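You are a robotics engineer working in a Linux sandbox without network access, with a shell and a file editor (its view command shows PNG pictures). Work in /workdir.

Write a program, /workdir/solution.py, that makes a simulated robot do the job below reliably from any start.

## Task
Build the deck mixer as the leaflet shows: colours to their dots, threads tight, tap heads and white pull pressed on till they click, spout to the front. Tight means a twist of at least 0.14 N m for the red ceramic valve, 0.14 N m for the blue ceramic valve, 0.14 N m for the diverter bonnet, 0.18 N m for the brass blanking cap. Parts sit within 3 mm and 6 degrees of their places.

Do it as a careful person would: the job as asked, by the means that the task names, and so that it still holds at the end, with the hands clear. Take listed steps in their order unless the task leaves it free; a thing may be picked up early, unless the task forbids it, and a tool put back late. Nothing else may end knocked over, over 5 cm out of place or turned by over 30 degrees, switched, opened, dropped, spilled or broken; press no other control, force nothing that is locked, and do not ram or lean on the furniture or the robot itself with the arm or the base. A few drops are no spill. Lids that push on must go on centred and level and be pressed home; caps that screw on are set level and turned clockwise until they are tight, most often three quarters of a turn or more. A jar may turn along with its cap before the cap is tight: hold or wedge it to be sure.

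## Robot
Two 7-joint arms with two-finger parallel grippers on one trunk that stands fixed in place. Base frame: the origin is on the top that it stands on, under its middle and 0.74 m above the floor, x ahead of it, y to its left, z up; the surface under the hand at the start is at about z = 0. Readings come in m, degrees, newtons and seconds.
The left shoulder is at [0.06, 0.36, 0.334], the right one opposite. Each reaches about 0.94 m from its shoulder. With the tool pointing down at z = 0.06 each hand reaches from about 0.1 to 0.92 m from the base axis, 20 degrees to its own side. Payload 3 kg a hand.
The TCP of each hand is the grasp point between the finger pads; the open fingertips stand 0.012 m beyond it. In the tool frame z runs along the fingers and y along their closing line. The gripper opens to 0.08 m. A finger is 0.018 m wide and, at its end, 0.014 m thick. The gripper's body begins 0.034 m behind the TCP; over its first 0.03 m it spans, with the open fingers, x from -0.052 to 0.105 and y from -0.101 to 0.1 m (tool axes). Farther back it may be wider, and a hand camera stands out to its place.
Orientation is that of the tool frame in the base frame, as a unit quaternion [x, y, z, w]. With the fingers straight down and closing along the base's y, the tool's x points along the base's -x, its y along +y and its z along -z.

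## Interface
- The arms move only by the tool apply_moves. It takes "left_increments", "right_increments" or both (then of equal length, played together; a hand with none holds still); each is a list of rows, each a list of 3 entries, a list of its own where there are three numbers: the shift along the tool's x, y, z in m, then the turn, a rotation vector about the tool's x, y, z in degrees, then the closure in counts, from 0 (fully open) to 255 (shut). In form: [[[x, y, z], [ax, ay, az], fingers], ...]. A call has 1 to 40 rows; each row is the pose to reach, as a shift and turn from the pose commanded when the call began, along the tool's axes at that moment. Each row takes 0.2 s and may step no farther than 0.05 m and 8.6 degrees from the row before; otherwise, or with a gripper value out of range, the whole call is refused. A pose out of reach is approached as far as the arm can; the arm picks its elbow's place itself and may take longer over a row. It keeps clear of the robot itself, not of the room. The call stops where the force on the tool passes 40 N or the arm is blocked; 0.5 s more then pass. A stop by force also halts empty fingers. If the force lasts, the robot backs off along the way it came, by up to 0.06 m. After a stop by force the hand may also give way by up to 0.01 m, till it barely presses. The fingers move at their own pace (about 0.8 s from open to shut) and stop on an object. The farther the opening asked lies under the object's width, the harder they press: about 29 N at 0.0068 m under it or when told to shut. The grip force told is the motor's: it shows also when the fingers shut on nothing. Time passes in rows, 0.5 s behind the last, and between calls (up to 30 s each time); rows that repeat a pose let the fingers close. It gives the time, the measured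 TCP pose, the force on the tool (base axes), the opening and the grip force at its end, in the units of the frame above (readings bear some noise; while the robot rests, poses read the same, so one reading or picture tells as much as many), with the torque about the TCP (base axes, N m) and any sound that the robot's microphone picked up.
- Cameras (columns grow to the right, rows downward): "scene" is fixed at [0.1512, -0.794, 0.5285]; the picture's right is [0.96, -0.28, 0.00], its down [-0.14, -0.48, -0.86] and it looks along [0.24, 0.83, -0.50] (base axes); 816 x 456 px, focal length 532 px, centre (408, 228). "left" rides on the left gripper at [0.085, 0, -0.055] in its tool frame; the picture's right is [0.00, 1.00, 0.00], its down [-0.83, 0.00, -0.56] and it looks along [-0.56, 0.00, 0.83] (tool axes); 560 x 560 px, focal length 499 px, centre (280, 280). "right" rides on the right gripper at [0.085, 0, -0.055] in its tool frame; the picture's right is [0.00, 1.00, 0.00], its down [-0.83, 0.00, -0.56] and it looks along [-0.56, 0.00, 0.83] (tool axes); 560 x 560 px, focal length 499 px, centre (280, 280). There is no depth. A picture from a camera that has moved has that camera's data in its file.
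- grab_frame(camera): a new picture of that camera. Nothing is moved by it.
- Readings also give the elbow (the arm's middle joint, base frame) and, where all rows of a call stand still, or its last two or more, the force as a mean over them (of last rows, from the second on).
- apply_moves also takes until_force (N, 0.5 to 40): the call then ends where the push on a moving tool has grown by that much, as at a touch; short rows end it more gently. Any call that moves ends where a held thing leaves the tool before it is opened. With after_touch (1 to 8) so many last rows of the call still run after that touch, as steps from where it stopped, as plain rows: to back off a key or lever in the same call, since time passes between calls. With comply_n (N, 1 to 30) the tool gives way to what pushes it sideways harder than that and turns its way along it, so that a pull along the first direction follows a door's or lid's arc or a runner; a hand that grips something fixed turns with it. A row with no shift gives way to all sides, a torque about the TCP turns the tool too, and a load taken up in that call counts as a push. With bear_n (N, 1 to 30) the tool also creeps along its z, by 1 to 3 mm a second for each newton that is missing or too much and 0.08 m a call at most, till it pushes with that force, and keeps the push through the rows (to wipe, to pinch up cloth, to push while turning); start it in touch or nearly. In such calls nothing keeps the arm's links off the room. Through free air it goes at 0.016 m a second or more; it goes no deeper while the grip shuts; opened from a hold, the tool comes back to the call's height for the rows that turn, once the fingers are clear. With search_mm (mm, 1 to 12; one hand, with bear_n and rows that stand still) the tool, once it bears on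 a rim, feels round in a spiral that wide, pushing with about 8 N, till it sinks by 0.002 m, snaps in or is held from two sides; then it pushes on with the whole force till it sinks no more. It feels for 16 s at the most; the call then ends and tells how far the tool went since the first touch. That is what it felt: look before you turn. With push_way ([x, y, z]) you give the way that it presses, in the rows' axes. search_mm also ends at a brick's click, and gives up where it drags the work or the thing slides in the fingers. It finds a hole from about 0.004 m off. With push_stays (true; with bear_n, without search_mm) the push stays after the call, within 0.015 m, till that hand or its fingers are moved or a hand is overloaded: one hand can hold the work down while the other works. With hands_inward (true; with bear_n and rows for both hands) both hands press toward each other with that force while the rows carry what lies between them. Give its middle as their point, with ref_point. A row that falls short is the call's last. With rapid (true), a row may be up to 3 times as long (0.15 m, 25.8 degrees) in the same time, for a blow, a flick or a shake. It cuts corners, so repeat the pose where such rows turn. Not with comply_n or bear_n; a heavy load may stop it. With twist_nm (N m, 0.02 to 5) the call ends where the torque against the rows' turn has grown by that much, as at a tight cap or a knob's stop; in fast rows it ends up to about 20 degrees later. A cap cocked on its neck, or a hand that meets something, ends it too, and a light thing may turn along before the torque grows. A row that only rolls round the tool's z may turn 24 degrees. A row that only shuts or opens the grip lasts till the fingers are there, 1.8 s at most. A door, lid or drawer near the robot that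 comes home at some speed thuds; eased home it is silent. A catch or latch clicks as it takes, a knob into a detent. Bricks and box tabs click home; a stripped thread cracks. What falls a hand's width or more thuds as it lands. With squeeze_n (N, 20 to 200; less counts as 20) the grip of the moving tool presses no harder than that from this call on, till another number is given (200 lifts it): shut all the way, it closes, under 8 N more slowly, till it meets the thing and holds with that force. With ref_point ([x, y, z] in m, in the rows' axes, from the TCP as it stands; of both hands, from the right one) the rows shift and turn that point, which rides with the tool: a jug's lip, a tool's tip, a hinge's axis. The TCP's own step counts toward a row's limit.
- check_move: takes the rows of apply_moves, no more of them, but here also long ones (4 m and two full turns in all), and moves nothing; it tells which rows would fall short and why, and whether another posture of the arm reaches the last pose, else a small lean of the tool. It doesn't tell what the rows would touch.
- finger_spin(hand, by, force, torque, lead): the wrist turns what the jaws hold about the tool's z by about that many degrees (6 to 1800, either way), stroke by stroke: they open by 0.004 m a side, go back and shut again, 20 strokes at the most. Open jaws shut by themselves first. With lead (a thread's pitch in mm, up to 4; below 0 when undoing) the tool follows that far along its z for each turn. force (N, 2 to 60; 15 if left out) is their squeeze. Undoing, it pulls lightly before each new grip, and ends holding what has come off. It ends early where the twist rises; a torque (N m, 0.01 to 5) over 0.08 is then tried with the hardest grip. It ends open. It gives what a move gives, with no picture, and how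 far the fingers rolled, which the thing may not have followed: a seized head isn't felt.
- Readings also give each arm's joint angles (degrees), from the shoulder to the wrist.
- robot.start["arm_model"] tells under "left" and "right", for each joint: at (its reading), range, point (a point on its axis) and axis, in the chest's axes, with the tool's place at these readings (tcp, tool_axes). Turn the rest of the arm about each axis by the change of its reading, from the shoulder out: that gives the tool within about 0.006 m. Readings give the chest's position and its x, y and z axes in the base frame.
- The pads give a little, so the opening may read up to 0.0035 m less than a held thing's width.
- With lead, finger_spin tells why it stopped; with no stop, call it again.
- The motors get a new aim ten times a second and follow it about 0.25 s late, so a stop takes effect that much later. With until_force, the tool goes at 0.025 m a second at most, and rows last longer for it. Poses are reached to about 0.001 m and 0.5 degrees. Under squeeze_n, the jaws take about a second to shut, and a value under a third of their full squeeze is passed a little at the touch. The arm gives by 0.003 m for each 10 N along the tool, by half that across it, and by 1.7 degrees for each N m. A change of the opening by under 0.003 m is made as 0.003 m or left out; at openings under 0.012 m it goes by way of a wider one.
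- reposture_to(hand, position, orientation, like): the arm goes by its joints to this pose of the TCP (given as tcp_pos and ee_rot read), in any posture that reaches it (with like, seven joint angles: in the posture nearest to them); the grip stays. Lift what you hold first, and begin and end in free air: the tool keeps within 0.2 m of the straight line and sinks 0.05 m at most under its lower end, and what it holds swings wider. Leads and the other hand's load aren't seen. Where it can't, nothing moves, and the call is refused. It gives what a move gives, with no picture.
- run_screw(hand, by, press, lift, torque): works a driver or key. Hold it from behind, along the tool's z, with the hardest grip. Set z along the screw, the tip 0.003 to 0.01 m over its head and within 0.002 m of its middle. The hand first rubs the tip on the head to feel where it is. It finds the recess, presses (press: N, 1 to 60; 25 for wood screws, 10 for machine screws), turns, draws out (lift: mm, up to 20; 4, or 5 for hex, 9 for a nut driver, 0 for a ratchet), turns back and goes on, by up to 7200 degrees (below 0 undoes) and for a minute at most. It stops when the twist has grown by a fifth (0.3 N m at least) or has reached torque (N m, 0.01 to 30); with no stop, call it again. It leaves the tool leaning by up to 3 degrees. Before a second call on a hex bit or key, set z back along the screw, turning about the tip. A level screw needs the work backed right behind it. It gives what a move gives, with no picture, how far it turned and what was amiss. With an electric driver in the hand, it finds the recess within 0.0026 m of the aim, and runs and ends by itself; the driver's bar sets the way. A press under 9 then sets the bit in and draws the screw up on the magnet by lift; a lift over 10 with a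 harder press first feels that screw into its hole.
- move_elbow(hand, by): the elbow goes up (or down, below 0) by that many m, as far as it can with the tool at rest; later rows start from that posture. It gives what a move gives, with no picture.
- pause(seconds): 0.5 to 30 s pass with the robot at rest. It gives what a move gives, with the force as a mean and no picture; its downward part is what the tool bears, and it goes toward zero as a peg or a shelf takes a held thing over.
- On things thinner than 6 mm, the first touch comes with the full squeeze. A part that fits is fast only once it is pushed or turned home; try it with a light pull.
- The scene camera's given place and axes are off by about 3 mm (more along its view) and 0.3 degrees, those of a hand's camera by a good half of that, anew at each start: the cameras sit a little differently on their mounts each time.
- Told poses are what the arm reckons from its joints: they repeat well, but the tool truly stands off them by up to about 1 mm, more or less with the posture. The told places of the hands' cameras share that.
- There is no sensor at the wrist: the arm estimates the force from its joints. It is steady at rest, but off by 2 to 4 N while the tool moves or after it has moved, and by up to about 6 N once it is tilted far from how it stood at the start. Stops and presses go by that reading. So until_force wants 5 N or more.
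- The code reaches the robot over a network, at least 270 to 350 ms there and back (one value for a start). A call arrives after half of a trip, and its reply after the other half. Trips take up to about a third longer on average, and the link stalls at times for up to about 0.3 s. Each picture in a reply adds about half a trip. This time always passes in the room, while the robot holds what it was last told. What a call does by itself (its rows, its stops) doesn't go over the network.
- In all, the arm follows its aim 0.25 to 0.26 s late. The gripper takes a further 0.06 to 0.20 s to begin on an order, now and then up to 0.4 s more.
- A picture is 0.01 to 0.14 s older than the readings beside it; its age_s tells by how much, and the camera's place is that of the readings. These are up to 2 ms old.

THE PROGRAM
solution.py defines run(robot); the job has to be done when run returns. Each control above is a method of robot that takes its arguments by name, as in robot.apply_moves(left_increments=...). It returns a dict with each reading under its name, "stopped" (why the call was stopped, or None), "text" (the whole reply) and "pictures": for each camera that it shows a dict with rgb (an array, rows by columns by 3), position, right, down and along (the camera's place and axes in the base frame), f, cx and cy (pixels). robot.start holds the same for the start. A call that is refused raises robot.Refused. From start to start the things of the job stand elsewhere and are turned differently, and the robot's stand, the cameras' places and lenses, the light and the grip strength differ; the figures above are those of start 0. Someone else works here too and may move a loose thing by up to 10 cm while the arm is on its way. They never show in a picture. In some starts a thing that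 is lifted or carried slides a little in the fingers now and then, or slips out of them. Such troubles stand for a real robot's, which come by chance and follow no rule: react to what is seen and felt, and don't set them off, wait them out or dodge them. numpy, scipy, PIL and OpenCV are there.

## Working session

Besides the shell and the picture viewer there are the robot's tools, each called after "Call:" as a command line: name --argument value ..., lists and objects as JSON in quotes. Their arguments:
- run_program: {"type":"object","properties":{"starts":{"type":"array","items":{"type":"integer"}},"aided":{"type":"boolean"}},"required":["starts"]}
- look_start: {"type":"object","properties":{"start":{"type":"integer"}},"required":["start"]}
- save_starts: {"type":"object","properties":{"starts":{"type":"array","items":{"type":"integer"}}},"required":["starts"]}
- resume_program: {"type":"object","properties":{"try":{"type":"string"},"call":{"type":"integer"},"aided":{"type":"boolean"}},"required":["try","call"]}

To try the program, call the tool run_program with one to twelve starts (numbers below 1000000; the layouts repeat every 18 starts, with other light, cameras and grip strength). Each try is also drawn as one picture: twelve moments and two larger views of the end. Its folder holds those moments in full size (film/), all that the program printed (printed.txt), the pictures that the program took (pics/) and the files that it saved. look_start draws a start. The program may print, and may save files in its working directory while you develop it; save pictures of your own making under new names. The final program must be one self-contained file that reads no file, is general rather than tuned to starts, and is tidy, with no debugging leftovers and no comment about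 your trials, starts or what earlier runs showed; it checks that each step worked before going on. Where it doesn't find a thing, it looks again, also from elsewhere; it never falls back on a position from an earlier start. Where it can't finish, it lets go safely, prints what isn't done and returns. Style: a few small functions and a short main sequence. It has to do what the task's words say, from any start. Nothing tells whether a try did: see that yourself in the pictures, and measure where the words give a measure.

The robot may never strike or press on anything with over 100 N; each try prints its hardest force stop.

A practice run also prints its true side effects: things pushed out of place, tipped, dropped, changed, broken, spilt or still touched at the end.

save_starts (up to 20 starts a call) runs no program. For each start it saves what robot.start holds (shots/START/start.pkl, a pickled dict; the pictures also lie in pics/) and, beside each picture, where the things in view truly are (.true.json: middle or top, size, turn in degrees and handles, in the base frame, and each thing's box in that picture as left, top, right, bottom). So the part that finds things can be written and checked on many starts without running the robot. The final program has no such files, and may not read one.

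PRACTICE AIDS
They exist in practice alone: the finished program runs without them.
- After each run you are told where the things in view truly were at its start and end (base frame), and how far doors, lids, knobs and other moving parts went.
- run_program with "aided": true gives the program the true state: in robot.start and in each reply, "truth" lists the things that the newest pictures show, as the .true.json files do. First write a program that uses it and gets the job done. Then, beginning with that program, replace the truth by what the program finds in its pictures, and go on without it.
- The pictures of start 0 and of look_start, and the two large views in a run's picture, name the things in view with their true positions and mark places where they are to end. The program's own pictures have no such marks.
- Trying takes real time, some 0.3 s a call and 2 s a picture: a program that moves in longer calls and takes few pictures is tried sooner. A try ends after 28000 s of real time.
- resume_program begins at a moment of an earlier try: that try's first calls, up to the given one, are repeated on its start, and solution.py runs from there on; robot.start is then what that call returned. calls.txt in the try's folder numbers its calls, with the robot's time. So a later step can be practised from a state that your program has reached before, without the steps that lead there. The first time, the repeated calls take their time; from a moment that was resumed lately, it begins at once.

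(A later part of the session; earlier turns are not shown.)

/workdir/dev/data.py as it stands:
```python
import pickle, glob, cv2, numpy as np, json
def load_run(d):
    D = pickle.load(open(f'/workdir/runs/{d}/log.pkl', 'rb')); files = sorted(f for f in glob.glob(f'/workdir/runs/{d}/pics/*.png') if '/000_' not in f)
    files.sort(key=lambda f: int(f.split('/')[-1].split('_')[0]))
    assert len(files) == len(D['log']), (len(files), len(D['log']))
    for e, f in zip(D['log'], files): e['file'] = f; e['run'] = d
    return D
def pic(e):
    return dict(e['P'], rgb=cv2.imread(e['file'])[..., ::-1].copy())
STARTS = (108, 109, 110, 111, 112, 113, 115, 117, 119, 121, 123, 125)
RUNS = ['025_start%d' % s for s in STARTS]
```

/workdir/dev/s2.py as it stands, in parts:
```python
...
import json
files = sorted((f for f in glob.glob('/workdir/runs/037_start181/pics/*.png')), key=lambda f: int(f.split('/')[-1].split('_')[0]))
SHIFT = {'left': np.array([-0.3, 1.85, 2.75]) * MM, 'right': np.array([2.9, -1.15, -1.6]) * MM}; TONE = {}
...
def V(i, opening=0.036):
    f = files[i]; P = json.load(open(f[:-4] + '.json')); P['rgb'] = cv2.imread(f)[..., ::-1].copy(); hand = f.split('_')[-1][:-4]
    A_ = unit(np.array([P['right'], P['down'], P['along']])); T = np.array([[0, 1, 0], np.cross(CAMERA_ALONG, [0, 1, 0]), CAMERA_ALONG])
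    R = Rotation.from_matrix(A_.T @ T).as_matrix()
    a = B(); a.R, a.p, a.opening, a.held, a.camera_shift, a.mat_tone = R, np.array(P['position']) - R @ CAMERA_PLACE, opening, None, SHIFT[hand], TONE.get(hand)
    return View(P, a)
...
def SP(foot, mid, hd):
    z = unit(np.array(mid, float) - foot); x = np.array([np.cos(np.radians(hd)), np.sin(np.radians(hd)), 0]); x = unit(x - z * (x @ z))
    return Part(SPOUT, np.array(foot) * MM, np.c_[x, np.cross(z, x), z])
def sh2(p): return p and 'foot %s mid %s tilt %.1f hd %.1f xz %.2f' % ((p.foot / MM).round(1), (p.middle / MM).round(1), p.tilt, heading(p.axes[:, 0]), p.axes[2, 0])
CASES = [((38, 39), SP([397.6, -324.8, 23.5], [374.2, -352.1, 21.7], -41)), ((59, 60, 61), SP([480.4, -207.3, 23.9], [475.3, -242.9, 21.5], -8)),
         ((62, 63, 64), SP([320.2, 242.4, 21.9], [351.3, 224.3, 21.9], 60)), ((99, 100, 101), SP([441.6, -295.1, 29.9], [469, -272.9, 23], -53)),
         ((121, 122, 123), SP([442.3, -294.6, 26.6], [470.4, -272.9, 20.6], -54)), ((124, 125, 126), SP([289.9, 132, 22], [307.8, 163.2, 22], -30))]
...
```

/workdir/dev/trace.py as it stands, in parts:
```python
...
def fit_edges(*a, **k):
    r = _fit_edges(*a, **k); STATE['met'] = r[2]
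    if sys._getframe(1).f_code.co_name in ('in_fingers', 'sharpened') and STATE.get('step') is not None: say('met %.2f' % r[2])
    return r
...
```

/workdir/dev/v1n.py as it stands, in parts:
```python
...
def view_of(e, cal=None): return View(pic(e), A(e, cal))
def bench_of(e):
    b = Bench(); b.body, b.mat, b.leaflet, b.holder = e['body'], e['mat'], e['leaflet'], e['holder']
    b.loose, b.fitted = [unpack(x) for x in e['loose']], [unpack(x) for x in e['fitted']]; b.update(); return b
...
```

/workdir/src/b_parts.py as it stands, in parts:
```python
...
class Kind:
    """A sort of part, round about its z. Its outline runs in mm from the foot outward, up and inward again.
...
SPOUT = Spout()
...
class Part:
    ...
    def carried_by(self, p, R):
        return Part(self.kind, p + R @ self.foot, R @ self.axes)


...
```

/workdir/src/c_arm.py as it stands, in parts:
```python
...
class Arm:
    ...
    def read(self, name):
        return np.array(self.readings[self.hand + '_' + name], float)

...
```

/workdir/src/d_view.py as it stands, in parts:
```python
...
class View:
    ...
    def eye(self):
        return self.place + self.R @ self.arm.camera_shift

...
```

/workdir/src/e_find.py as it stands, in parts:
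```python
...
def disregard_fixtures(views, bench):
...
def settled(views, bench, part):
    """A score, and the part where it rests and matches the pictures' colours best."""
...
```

View /workdir/dev/o.png

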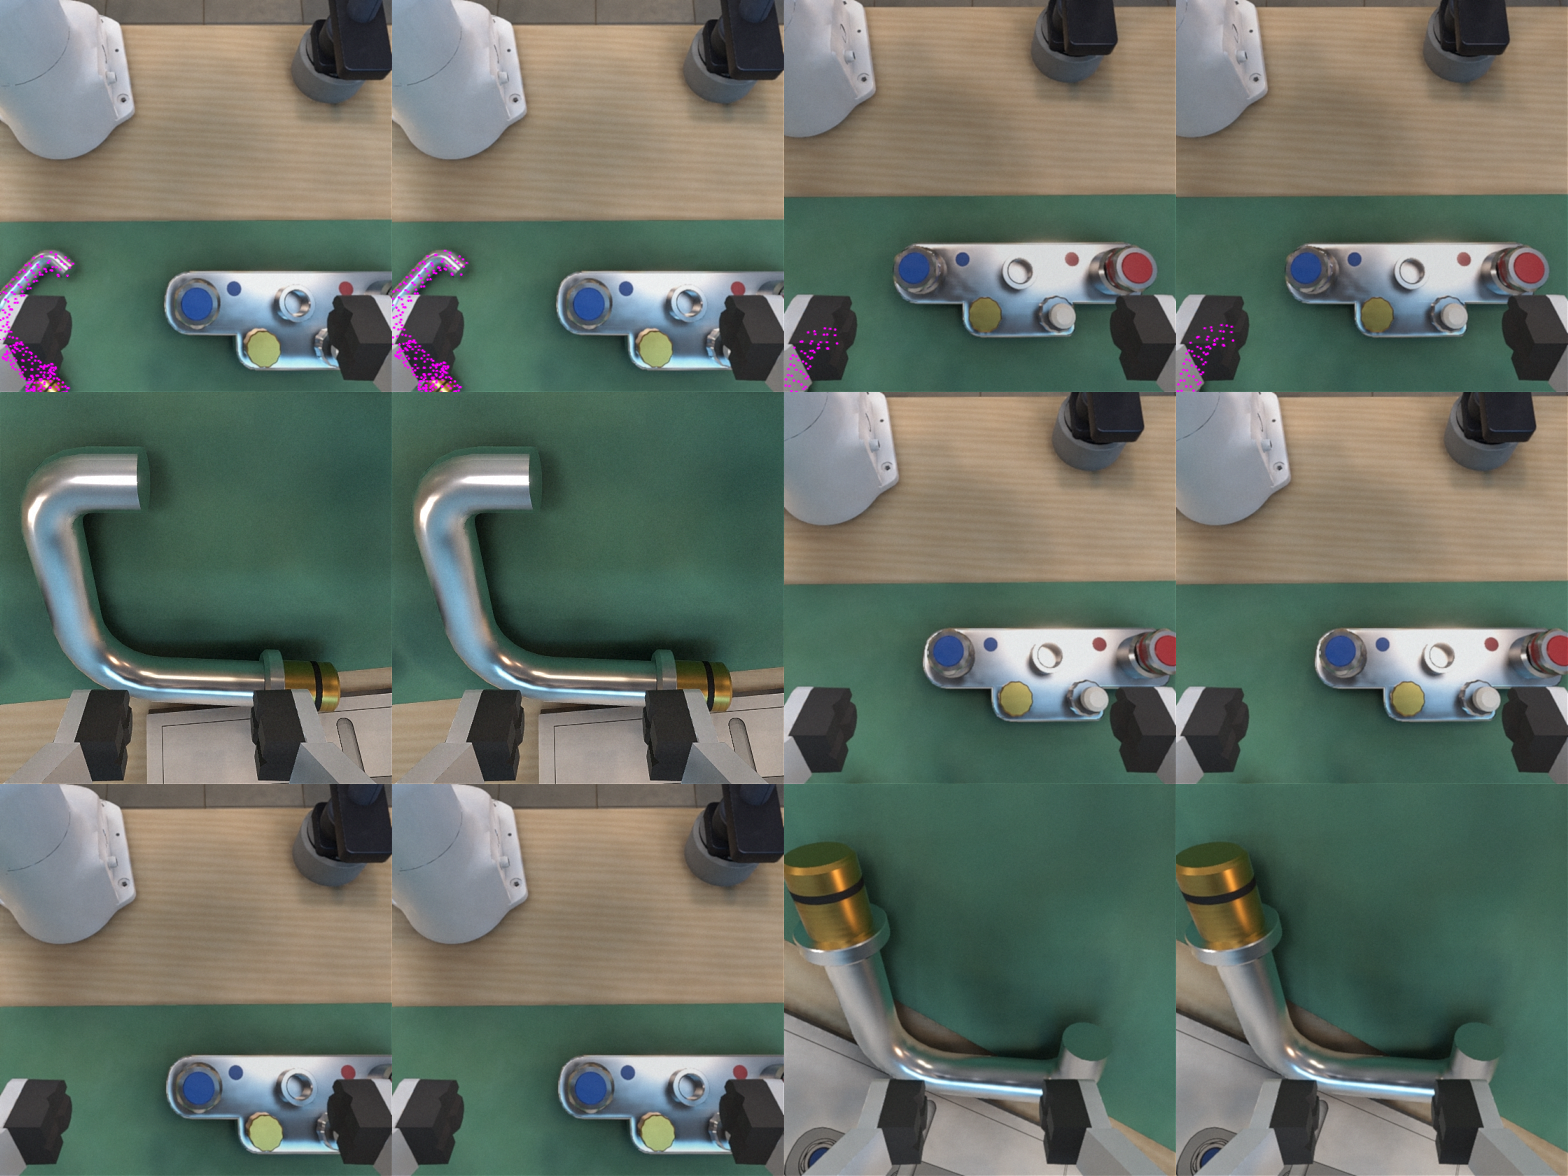

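```bash
cd /workdir && ls runs/038*/pics | sort -n | head -4; sed -i "s/    assert len(files) == len(D\['log'\])/    files = files[len(files) - len(D['log']):] if len(files) == len(D['log']) + 1 else files\n    assert len(files) == len(D['log'])/" dev/data.py && python3 dev/s3.py && cp dev/o.png dev/o_lying.png; sed -i "s/key=lambda f: int(f.split('\/')\[-1\].split('_')\[0\]))$/key=lambda f: int(f.split('\/')[-1].split('_')[0]))[1:]/" dev/s2.py; python3 dev/s2.py
```

```text
1202_right.json
1202_right.png
1211_left.json
1211_left.png
[37, 38, 39] prior foot [ 353.1 -307.    23.5] mid [ 329.2 -333.9   21.7] tilt 92.9 hd -41.6 xz 0.01
   old     0.41 foot [ 351.  -305.    23.5] mid [ 327.1 -331.9   21.7] tilt 92.9 hd -41.6 xz 0.01
   settled 13254 foot [ 351.5 -306.2   24. ] mid [ 326.9 -332.4   21.6] tilt 93.8 hd -43.2 xz -0.01 share 0.74
   sharp   0.35 foot [ 351.3 -305.8   24. ] mid [ 326.7 -332.    21.6] tilt 93.8 hd -43.2 xz -0.01
   sharp6  0.46 foot [ 350.  -305.1   24.9] mid [ 327.  -332.5   21.1] tilt 96.1 hd -40.0 xz -0.01
[40, 41, 42] prior foot [ 351.3 -305.8   24. ] mid [ 326.7 -332.    21.6] tilt 93.8 hd -43.2 xz -0.01
   old     0.36 foot [ 351.4 -305.8   24. ] mid [ 326.8 -331.9   21.6] tilt 93.8 hd -43.2 xz -0.01
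   settled 11616 foot [ 350.9 -304.5   24.5] mid [ 327.3 -331.6   22. ] tilt 94.0 hd -41.0 xz 0.00 share 0.78
   sharp   0.43 foot [ 350.6 -305.    24.5] mid [ 327.  -332.1   22. ] tilt 94.0 hd -41.0 xz 0.00
   sharp6  0.51 foot [ 350.1 -304.8   25.3] mid [ 327.2 -332.3   21.6] tilt 96.0 hd -39.7 xz -0.00
[43, 44, 45] prior foot [428.7 206.5  22. ] mid [392.7 206.4  22. ] tilt 90.0 hd -89.9 xz 0.00
   old     0.56 foot [429.8 206.7  22. ] mid [393.8 206.6  22. ] tilt 90.0 hd -89.9 xz 0.00
   settled 8436 foot [426.1 207.9  22.8] mid [390.1 206.8  22. ] tilt 91.3 hd -88.3 xz 0.04 share 0.74
   sharp   0.58 foot [429.1 207.3  22.8] mid [393.1 206.2  22. ] tilt 91.3 hd -88.3 xz 0.04
   sharp6  0.80 foot [427.2 206.5  24.8] mid [391.3 206.2  22.5] tilt 93.7 hd -89.7 xz 0.04
[89, 90, 91] prior foot [392.5  47.7  18.4] mid [426.3  59.1  23.2] tilt 82.4 hd -72.9 xz 0.19
   old     0.27 foot [392.4  48.7  18.4] mid [426.2  60.   23.2] tilt 82.4 hd -72.9 xz 0.19
   settled 8123 foot [385.1  45.8  19.4] mid [419.4  56.1  22.8] tilt 84.5 hd -74.2 xz 0.17 share 0.71
   sharp   0.27 foot [384.8  46.7  19.4] mid [419.1  57.   22.8] tilt 84.5 hd -74.2 xz 0.17
   sharp6  0.49 foot [387.1  46.2  16.9] mid [418.7  58.7  28.8] tilt 70.7 hd -73.4 xz 0.24
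[111, 112, 113] prior foot [392.5  47.8  18.6] mid [426.4  59.1  23.2] tilt 82.6 hd -73.0 xz 0.19
   old     0.25 foot [392.7  47.4  18.6] mid [426.5  58.7  23.2] tilt 82.6 hd -73.0 xz 0.19
   settled 7817 foot [384.6  47.8  19.5] mid [419.4  56.7  22.7] tilt 84.8 hd -76.4 xz 0.15 share 0.72
   sharp   0.25 foot [384.4  47.   19.5] mid [419.1  55.9  22.7] tilt 84.8 hd -76.4 xz 0.15
   sharp6  0.35 foot [386.5  46.7  17.4] mid [419.7  58.6  24.6] tilt 78.5 hd -72.3 xz 0.18
[133, 134, 135] prior foot [391.6  47.5  19.9] mid [426.1  57.4  22.6] tilt 85.8 hd -74.7 xz 0.16
   old     0.22 foot [391.2  49.   19.9] mid [425.7  58.9  22.6] tilt 85.8 hd -74.7 xz 0.16
   settled 8052 foot [383.6  45.1  23.6] mid [417.9  55.8  21.7] tilt 93.1 hd -72.6 xz 0.02 share 0.72
   sharp   0.22 foot [382.9  46.1  23.6] mid [417.2  56.8  21.7] tilt 93.1 hd -72.6 xz 0.02
   sharp6  0.25 foot [383.3  45.8  22.4] mid [417.4  57.5  23. ] tilt 89.0 hd -71.0 xz 0.03
[155, 156, 157] prior foot [386.1  45.   17.5] mid [419.5  57.1  23.6] tilt 80.3 hd -72.4 xz 0.22
   old     0.31 foot [386.6  46.3  17.5] mid [419.9  58.4  23.6] tilt 80.3 hd -72.4 xz 0.22
   settled 7732 foot [383.5  45.8  20.8] mid [418.2  55.1  22.5] tilt 87.2 hd -75.2 xz 0.04 share 0.68
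   sharp   0.25 foot [384.7  47.8  20.8] mid [419.5  57.1  22.5] tilt 87.2 hd -75.2 xz 0.04
   sharp6  0.47 foot [386.9  46.3  16.9] mid [418.5  59.   28.9] tilt 70.6 hd -70.7 xz 0.12
(38, 39) prior foot [ 397.6 -324.8   23.5] mid [ 374.2 -352.1   21.7] tilt 92.9 hd -40.6 xz 0.00
   old     0.51 foot [ 398.9 -323.6   23.5] mid [ 377.2 -352.3   21.7] tilt 92.9 hd -37.1 xz 0.00
   settled 4760 foot [ 398.8 -318.4   23.1] mid [ 379.8 -348.9   22.1] tilt 91.6 hd -31.9 xz 0.04
   sharp   0.53 foot [ 395.6 -321.1   23.1] mid [ 376.6 -351.7   22.1] tilt 91.6 hd -31.9 xz 0.04
   sharp6  0.61 foot [ 396.4 -323.2   23.7] mid [ 375.5 -352.4   22.2] tilt 92.3 hd -35.6 xz 0.04
(59, 60, 61) prior foot [ 480.4 -207.3   23.9] mid [ 475.3 -242.9   21.5] tilt 93.8 hd -8.2 xz -0.00
   old     0.54 foot [ 480.8 -208.1   23.9] mid [ 475.7 -243.7   21.5] tilt 93.8 hd -8.1 xz -0.00
   settled 14963 foot [ 481.7 -207.7   24.1] mid [ 476.4 -243.2   21.7] tilt 93.8 hd -8.4 xz -0.00
   sharp   0.51 foot [ 480.6 -208.2   24.1] mid [ 475.4 -243.7   21.7] tilt 93.8 hd -8.4 xz -0.00
   sharp6  0.60 foot [ 481.4 -207.5   22.8] mid [ 476.8 -243.1   20.5] tilt 93.6 hd -7.2 xz -0.01
(62, 63, 64) prior foot [320.2 242.4  21.9] mid [351.3 224.3  21.9] tilt 90.0 hd 59.8 xz 0.00
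   old     0.54 foot [321.1 244.   21.9] mid [355.2 232.5  21.9] tilt 90.0 hd 71.4 xz 0.00
   settled 7523 foot [319.3 238.7  23.2] mid [352.  223.6  21.7] tilt 92.3 hd 65.2 xz 0.01
   sharp   0.49 foot [323.2 240.   23.2] mid [355.8 224.9  21.7] tilt 92.3 hd 65.2 xz 0.01
   sharp6  0.60 foot [322.  240.3  17.4] mid [354.4 225.8  23. ] tilt 81.0 hd 66.7 xz 0.09
(99, 100, 101) prior foot [ 441.6 -295.1   29.9] mid [ 469.1 -272.9   23. ] tilt 101.1 hd -51.1 xz -0.01
   old     0.31 foot [ 442.4 -295.8   29.9] mid [ 471.4 -275.6   23. ] tilt 101.1 hd -55.2 xz -0.01
   settled 10103 foot [ 442.2 -294.7   26.5] mid [ 470.6 -273.3   20.7] tilt 99.3 hd -54.1 xz -0.12
   sharp   0.39 foot [ 442.1 -294.6   26.5] mid [ 470.4 -273.2   20.7] tilt 99.3 hd -54.1 xz -0.12
   sharp6  0.52 foot [ 442.5 -295.2   27.9] mid [ 470.1 -273.1   21.2] tilt 100.8 hd -52.5 xz -0.12
(121, 122, 123) prior foot [ 442.3 -294.6   26.6] mid [ 470.4 -272.9   20.6] tilt 99.6 hd -52.4 xz -0.00
   old     0.42 foot [ 442.3 -294.9   26.6] mid [ 471.9 -275.2   20.6] tilt 99.6 hd -56.4 xz -0.00
   settled 9703 foot [ 442.4 -295.    26.6] mid [ 470.5 -273.2   20.7] tilt 99.4 hd -53.5 xz -0.14
   sharp   0.42 foot [ 442.3 -294.9   26.6] mid [ 470.4 -273.1   20.7] tilt 99.4 hd -53.5 xz -0.14
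   sharp6  0.48 foot [ 442.5 -295.2   27.4] mid [ 470.1 -273.1   20.8] tilt 100.6 hd -52.9 xz -0.14
(124, 125, 126) prior foot [289.9 132.   22. ] mid [307.8 163.2  22. ] tilt 90.0 hd -29.8 xz 0.00
   old     0.45 foot [287.2 129.8  22. ] mid [309.8 157.8  22. ] tilt 90.0 hd -38.9 xz 0.00
   settled 8432 foot [288.  133.4  21.9] mid [307.1 163.9  22. ] tilt 89.9 hd -32.1 xz 0.06
   sharp   0.46 foot [285.7 129.3  21.9] mid [304.8 159.8  22. ] tilt 89.9 hd -32.1 xz 0.06
   sharp6  0.61 foot [287.7 132.9  23.1] mid [306.5 163.6  23.1] tilt 90.0 hd -31.4 xz 0.06
```

View /workdir/dev/o_lying.png

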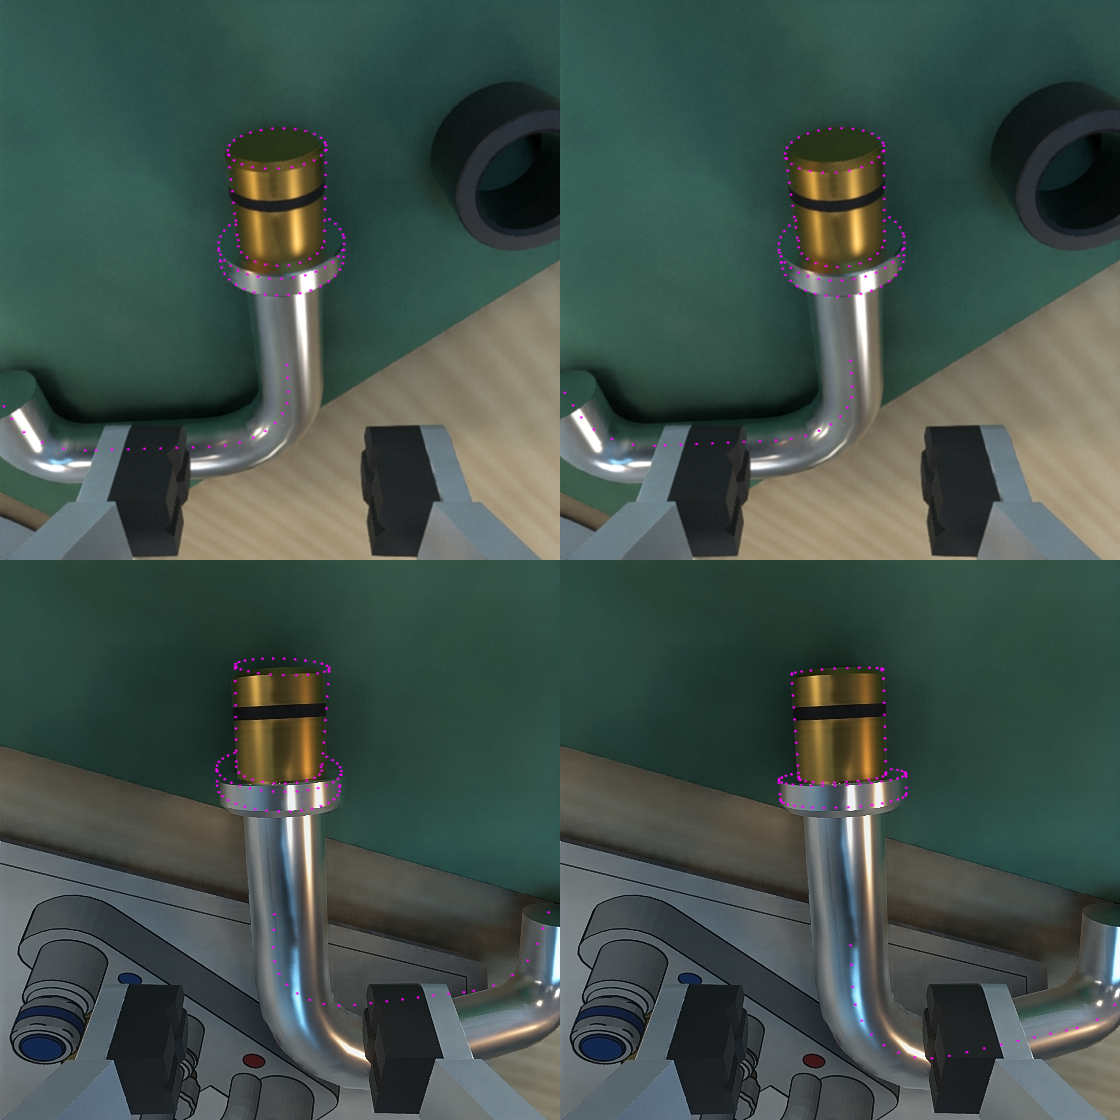

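```bash
cd /workdir && cat > dev/s4.py <<'EOF'
__name__ = 'x'
exec(open('/workdir/dev/s2.py').read())
D = load_run('038_start184'); log = D['log']
cases = [([V(i) for i in idx], bench, part) for idx, part in CASES + [((127, 128, 129), CASES[-1][1]), ((149, 150), SP([288.2, 133.3, 23.6], [305.3, 164.9, 21.6], -28))]]
for g in ([37, 38, 39], [40, 41, 42], [43, 44, 45], [89, 90, 91], [111, 112, 113], [133, 134, 135], [155, 156, 157]):
    b = bench_of(log[g[0]]); cases.append(([view_of(log[i]) for i in g], b, b.loose[0]))
def variant(outline):
    K = Kind('x', outline, 91); SPOUT.corners, SPOUT.faces, SPOUT.section = K.corners, K.faces, K.section
VAR = {'old': [(0, 0), (11, 0, 'brass'), (11, 25, 'brass'), (16, 25, 'chrome'), (16, 30, 'chrome'), (10.5, 35, 'chrome'), (10.5, 72, 'chrome~'), (0, 72, 'chrome~')],
 'a': [(0, 0), (11, 0, 'brass'), (11, 8.5, 'brass'), (11, 12, 'black'), (11, 25, 'brass'), (16, 25, 'chrome'), (16, 33, 'chrome'), (10.5, 33, 'chrome'), (10.5, 72, 'chrome~'), (0, 72, 'chrome~')],
 'b': [(0, 0), (11, 0, 'brass'), (11, 8.5, 'brass'), (11, 12, 'black'), (11, 25, 'brass'), (16, 25, 'chrome'), (16, 32, 'chrome'), (10.5, 32, 'chrome'), (10.5, 72, 'chrome'), (0, 72, 'chrome~')]}
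for views, b, part in cases:
    disregard_fixtures(views, b); s = settled(views, b, part)[1]
    print('prior     ', sh2(part))
    for name, o in VAR.items():
        variant(o); fits = []
        for start in (part, s):
            *motion, met = fit_edges(views, [start], np.eye(3), (2, 2, 0.8, 6, 6, 6)); fits.append((met, start.carried_by(*motion)))
        met, d = max(fits, key=first); print('   %3s %.2f' % (name, met), sh2(d), '(%.2f %.2f)' % tuple(map(first, fits)))
EOF
export OMP_NUM_THREADS=1; python3 dev/s4.py > /tmp/a.txt 2>&1 & python3 dev/s1.py > /tmp/b.txt 2>&1; wait; cat /tmp/a.txt /tmp/b.txt
```

```text
prior      foot [ 397.6 -324.8   23.5] mid [ 374.2 -352.1   21.7] tilt 92.9 hd -40.6 xz 0.00
   old 0.63 foot [ 398.  -325.    23.7] mid [ 374.6 -352.4   22.3] tilt 92.4 hd -40.5 xz -0.00 (0.63 0.61)
     a 0.63 foot [ 397.8 -321.2   22.9] mid [ 376.8 -350.5   22.4] tilt 90.8 hd -35.7 xz 0.04 (0.60 0.63)
     b 0.60 foot [ 398.4 -323.2   24.3] mid [ 375.9 -351.2   22.2] tilt 93.4 hd -38.8 xz -0.01 (0.60 0.58)
prior      foot [ 480.4 -207.3   23.9] mid [ 475.3 -242.9   21.5] tilt 93.8 hd -8.2 xz -0.00
   old 0.60 foot [ 481.4 -207.5   22.8] mid [ 476.9 -243.1   20.5] tilt 93.7 hd -7.0 xz -0.07 (0.59 0.60)
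     a 0.51 foot [ 479.5 -208.3   24.3] mid [ 472.9 -243.7   24.3] tilt 90.0 hd -10.5 xz 0.06 (0.50 0.51)
     b 0.56 foot [ 479.2 -206.3   25.1] mid [ 475.4 -242.    22.2] tilt 94.6 hd -6.4 xz 0.05 (0.56 0.55)
prior      foot [320.2 242.4  21.9] mid [351.3 224.3  21.9] tilt 90.0 hd 59.8 xz 0.00
   old 0.67 foot [322.3 244.2  16.6] mid [352.7 225.8  22.7] tilt 80.3 hd 59.6 xz 0.08 (0.67 0.64)
     a 0.69 foot [322.2 243.4  22.8] mid [353.4 225.5  21.2] tilt 92.4 hd 60.1 xz 0.02 (0.69 0.68)
     b 0.66 foot [323.6 243.1  23.2] mid [354.5 224.8  21.1] tilt 93.3 hd 59.2 xz 0.01 (0.66 0.66)
prior      foot [ 441.6 -295.1   29.9] mid [ 469.1 -272.9   23. ] tilt 101.1 hd -51.1 xz -0.01
   old 0.52 foot [ 442.5 -295.2   27.9] mid [ 470.1 -273.1   21.1] tilt 100.9 hd -52.5 xz -0.12 (0.51 0.52)
     a 0.41 foot [ 442.  -295.6   25.4] mid [ 470.  -273.2   22.3] tilt 95.0 hd -51.9 xz -0.12 (0.40 0.41)
     b 0.49 foot [ 441.2 -296.4   27.4] mid [ 468.9 -274.1   21.9] tilt 98.9 hd -51.2 xz 0.00 (0.49 0.49)
prior      foot [ 442.3 -294.6   26.6] mid [ 470.4 -272.9   20.6] tilt 99.6 hd -52.4 xz -0.00
   old 0.49 foot [ 442.5 -295.2   27.5] mid [ 470.1 -273.1   20.8] tilt 100.8 hd -51.4 xz -0.01 (0.49 0.48)
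     a 0.41 foot [ 441.9 -295.7   25.3] mid [ 469.9 -273.3   21.8] tilt 95.6 hd -51.4 xz -0.00 (0.41 0.40)
     b 0.48 foot [ 441.2 -296.3   27. ] mid [ 469.  -274.    21.5] tilt 98.9 hd -52.6 xz -0.14 (0.46 0.48)
prior      foot [289.9 132.   22. ] mid [307.8 163.2  22. ] tilt 90.0 hd -29.8 xz 0.00
   old 0.67 foot [287.7 132.6  24.9] mid [306.4 163.4  22.7] tilt 93.5 hd -31.0 xz 0.07 (0.67 0.67)
     a 0.64 foot [286.7 130.8  22.5] mid [305.3 161.6  23.1] tilt 89.2 hd -31.1 xz -0.00 (0.64 0.64)
     b 0.59 foot [287.  131.4  24.4] mid [305.6 162.2  22.8] tilt 92.5 hd -31.2 xz -0.00 (0.59 0.59)
prior      foot [289.9 132.   22. ] mid [307.8 163.2  22. ] tilt 90.0 hd -29.8 xz 0.00
   old 0.67 foot [287.4 132.6  24.7] mid [306.2 163.2  22.4] tilt 93.6 hd -31.9 xz -0.09 (0.67 0.60)
     a 0.56 foot [285.9 132.   24. ] mid [305.7 162.1  22.6] tilt 92.2 hd -33.5 xz -0.05 (0.56 0.55)
     b 0.59 foot [286.2 132.   24.2] mid [305.6 162.3  22.4] tilt 92.8 hd -32.6 xz -0.05 (0.59 0.55)
prior      foot [288.2 133.3  23.6] mid [305.3 164.9  21.6] tilt 93.2 hd -28.4 xz 0.00
   old 0.75 foot [287.7 133.7  23.6] mid [305.6 164.8  21. ] tilt 94.1 hd -29.8 xz 0.03 (0.74 0.75)
     a 0.74 foot [286.1 131.8  22.9] mid [304.4 162.7  21.2] tilt 92.7 hd -30.7 xz 0.01 (0.74 0.73)
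     b 0.71 foot [286.5 132.3  23.1] mid [304.7 163.3  21.1] tilt 93.3 hd -30.3 xz 0.03 (0.69 0.71)
prior      foot [ 353.1 -307.    23.5] mid [ 329.2 -333.9   21.7] tilt 92.9 hd -41.6 xz 0.01
   old 0.46 foot [ 350.  -305.1   24.9] mid [ 327.  -332.5   21.1] tilt 96.2 hd -39.9 xz -0.02 (0.46 0.46)
     a 0.44 foot [ 350.8 -304.3   24. ] mid [ 327.6 -331.8   22.4] tilt 92.6 hd -40.1 xz -0.00 (0.44 0.43)
     b 0.50 foot [ 350.9 -304.1   24.4] mid [ 327.8 -331.6   21.8] tilt 94.1 hd -39.9 xz -0.01 (0.50 0.50)
prior      foot [ 351.3 -305.8   24. ] mid [ 326.7 -332.    21.6] tilt 93.8 hd -43.2 xz -0.01
   old 0.51 foot [ 350.1 -304.8   25.3] mid [ 327.2 -332.3   21.5] tilt 96.1 hd -39.6 xz -0.01 (0.51 0.51)
     a 0.43 foot [ 350.2 -304.3   23.6] mid [ 327.3 -332.1   22.4] tilt 92.0 hd -39.3 xz -0.02 (0.43 0.42)
     b 0.49 foot [ 351.3 -303.4   24.9] mid [ 328.3 -331.    22.1] tilt 94.5 hd -39.9 xz 0.00 (0.49 0.49)
prior      foot [428.7 206.5  22. ] mid [392.7 206.4  22. ] tilt 90.0 hd -89.9 xz 0.00
   old 0.80 foot [427.2 206.5  24.9] mid [391.3 206.2  22.5] tilt 93.8 hd -89.8 xz 0.06 (0.80 0.80)
     a 0.72 foot [428.9 206.2  21.9] mid [393.  206.3  22.9] tilt 88.4 hd -90.0 xz 0.06 (0.72 0.72)
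     b 0.70 foot [428.6 206.5  24.5] mid [392.7 206.2  22.5] tilt 93.1 hd -89.6 xz 0.00 (0.70 0.69)
prior      foot [392.5  47.7  18.4] mid [426.3  59.1  23.2] tilt 82.4 hd -72.9 xz 0.19
   old 0.50 foot [387.1  46.2  16.9] mid [418.6  58.7  28.9] tilt 70.7 hd -73.0 xz 0.22 (0.38 0.50)
     a 0.38 foot [387.1  45.8  16.7] mid [418.5  58.9  28.6] tilt 70.7 hd -71.8 xz 0.22 (0.33 0.38)
     b 0.49 foot [387.   46.2  16.9] mid [418.7  58.7  28.8] tilt 70.8 hd -73.0 xz 0.22 (0.33 0.49)
prior      foot [392.5  47.8  18.6] mid [426.4  59.1  23.2] tilt 82.6 hd -73.0 xz 0.19
   old 0.53 foot [386.8  46.6  16.9] mid [418.5  59.   28.8] tilt 70.7 hd -72.9 xz 0.21 (0.33 0.53)
     a 0.36 foot [386.4  46.6  16.1] mid [418.2  59.2  27.3] tilt 71.9 hd -72.1 xz 0.20 (0.30 0.36)
     b 0.50 foot [386.7  46.6  17.1] mid [418.4  59.   28.8] tilt 71.1 hd -72.8 xz 0.21 (0.30 0.50)
prior      foot [391.6  47.5  19.9] mid [426.1  57.4  22.6] tilt 85.8 hd -74.7 xz 0.16
   old 0.51 foot [386.9  46.4  17.3] mid [418.5  58.9  29.2] tilt 70.7 hd -71.1 xz 0.14 (0.29 0.51)
     a 0.40 foot [386.9  46.3  17.1] mid [418.2  59.   29.5] tilt 69.7 hd -70.7 xz 0.14 (0.27 0.40)
     b 0.51 foot [386.8  46.4  17.4] mid [418.4  58.9  29.1] tilt 71.0 hd -70.8 xz 0.12 (0.26 0.51)
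prior      foot [386.1  45.   17.5] mid [419.5  57.1  23.6] tilt 80.3 hd -72.4 xz 0.22
   old 0.50 foot [386.9  46.4  17. ] mid [418.5  58.9  29. ] tilt 70.6 hd -73.5 xz 0.24 (0.50 0.50)
     a 0.40 foot [387.1  46.3  16.6] mid [418.5  59.   28.8] tilt 70.2 hd -73.2 xz 0.24 (0.40 0.38)
     b 0.51 foot [386.8  46.4  17. ] mid [418.5  58.9  28.8] tilt 70.9 hd -70.6 xz 0.10 (0.51 0.51)
old ['0.69 z36.5 h-0', '0.73 z37.7 h0', '0.63 z35.8 h-0', '0.78 z37.5 h-0', '0.64 z35.4 h1', '0.82 z37.7 h0', '0.69 z35.2 h2', '0.77 z37.8 h-2'] ['0.59', '0.54', '0.54', '0.00', '0.57', '0.59', '0.61', '0.57']
a ['0.76 z34.7 h1', '0.71 z35.0 h-3', '0.71 z35.4 h2', '0.76 z35.2 h0', '0.72 z35.1 h-1', '0.82 z34.9 h1', '0.79 z33.4 h1', '0.81 z34.8 h-0'] ['0.49', '0.44', '0.43', '0.00', '0.46', '0.49', '0.49', '0.46']
b ['0.59 z36.3 h-0', '0.55 z34.8 h1', '0.57 z36.6 h-1', '0.60 z35.3 h3', '0.56 z35.1 h-2', '0.60 z34.0 h-1', '0.68 z36.5 h-2', '0.56 z35.8 h-2'] ['0.46', '0.44', '0.43', '0.00', '0.43', '0.49', '0.48', '0.44']
```

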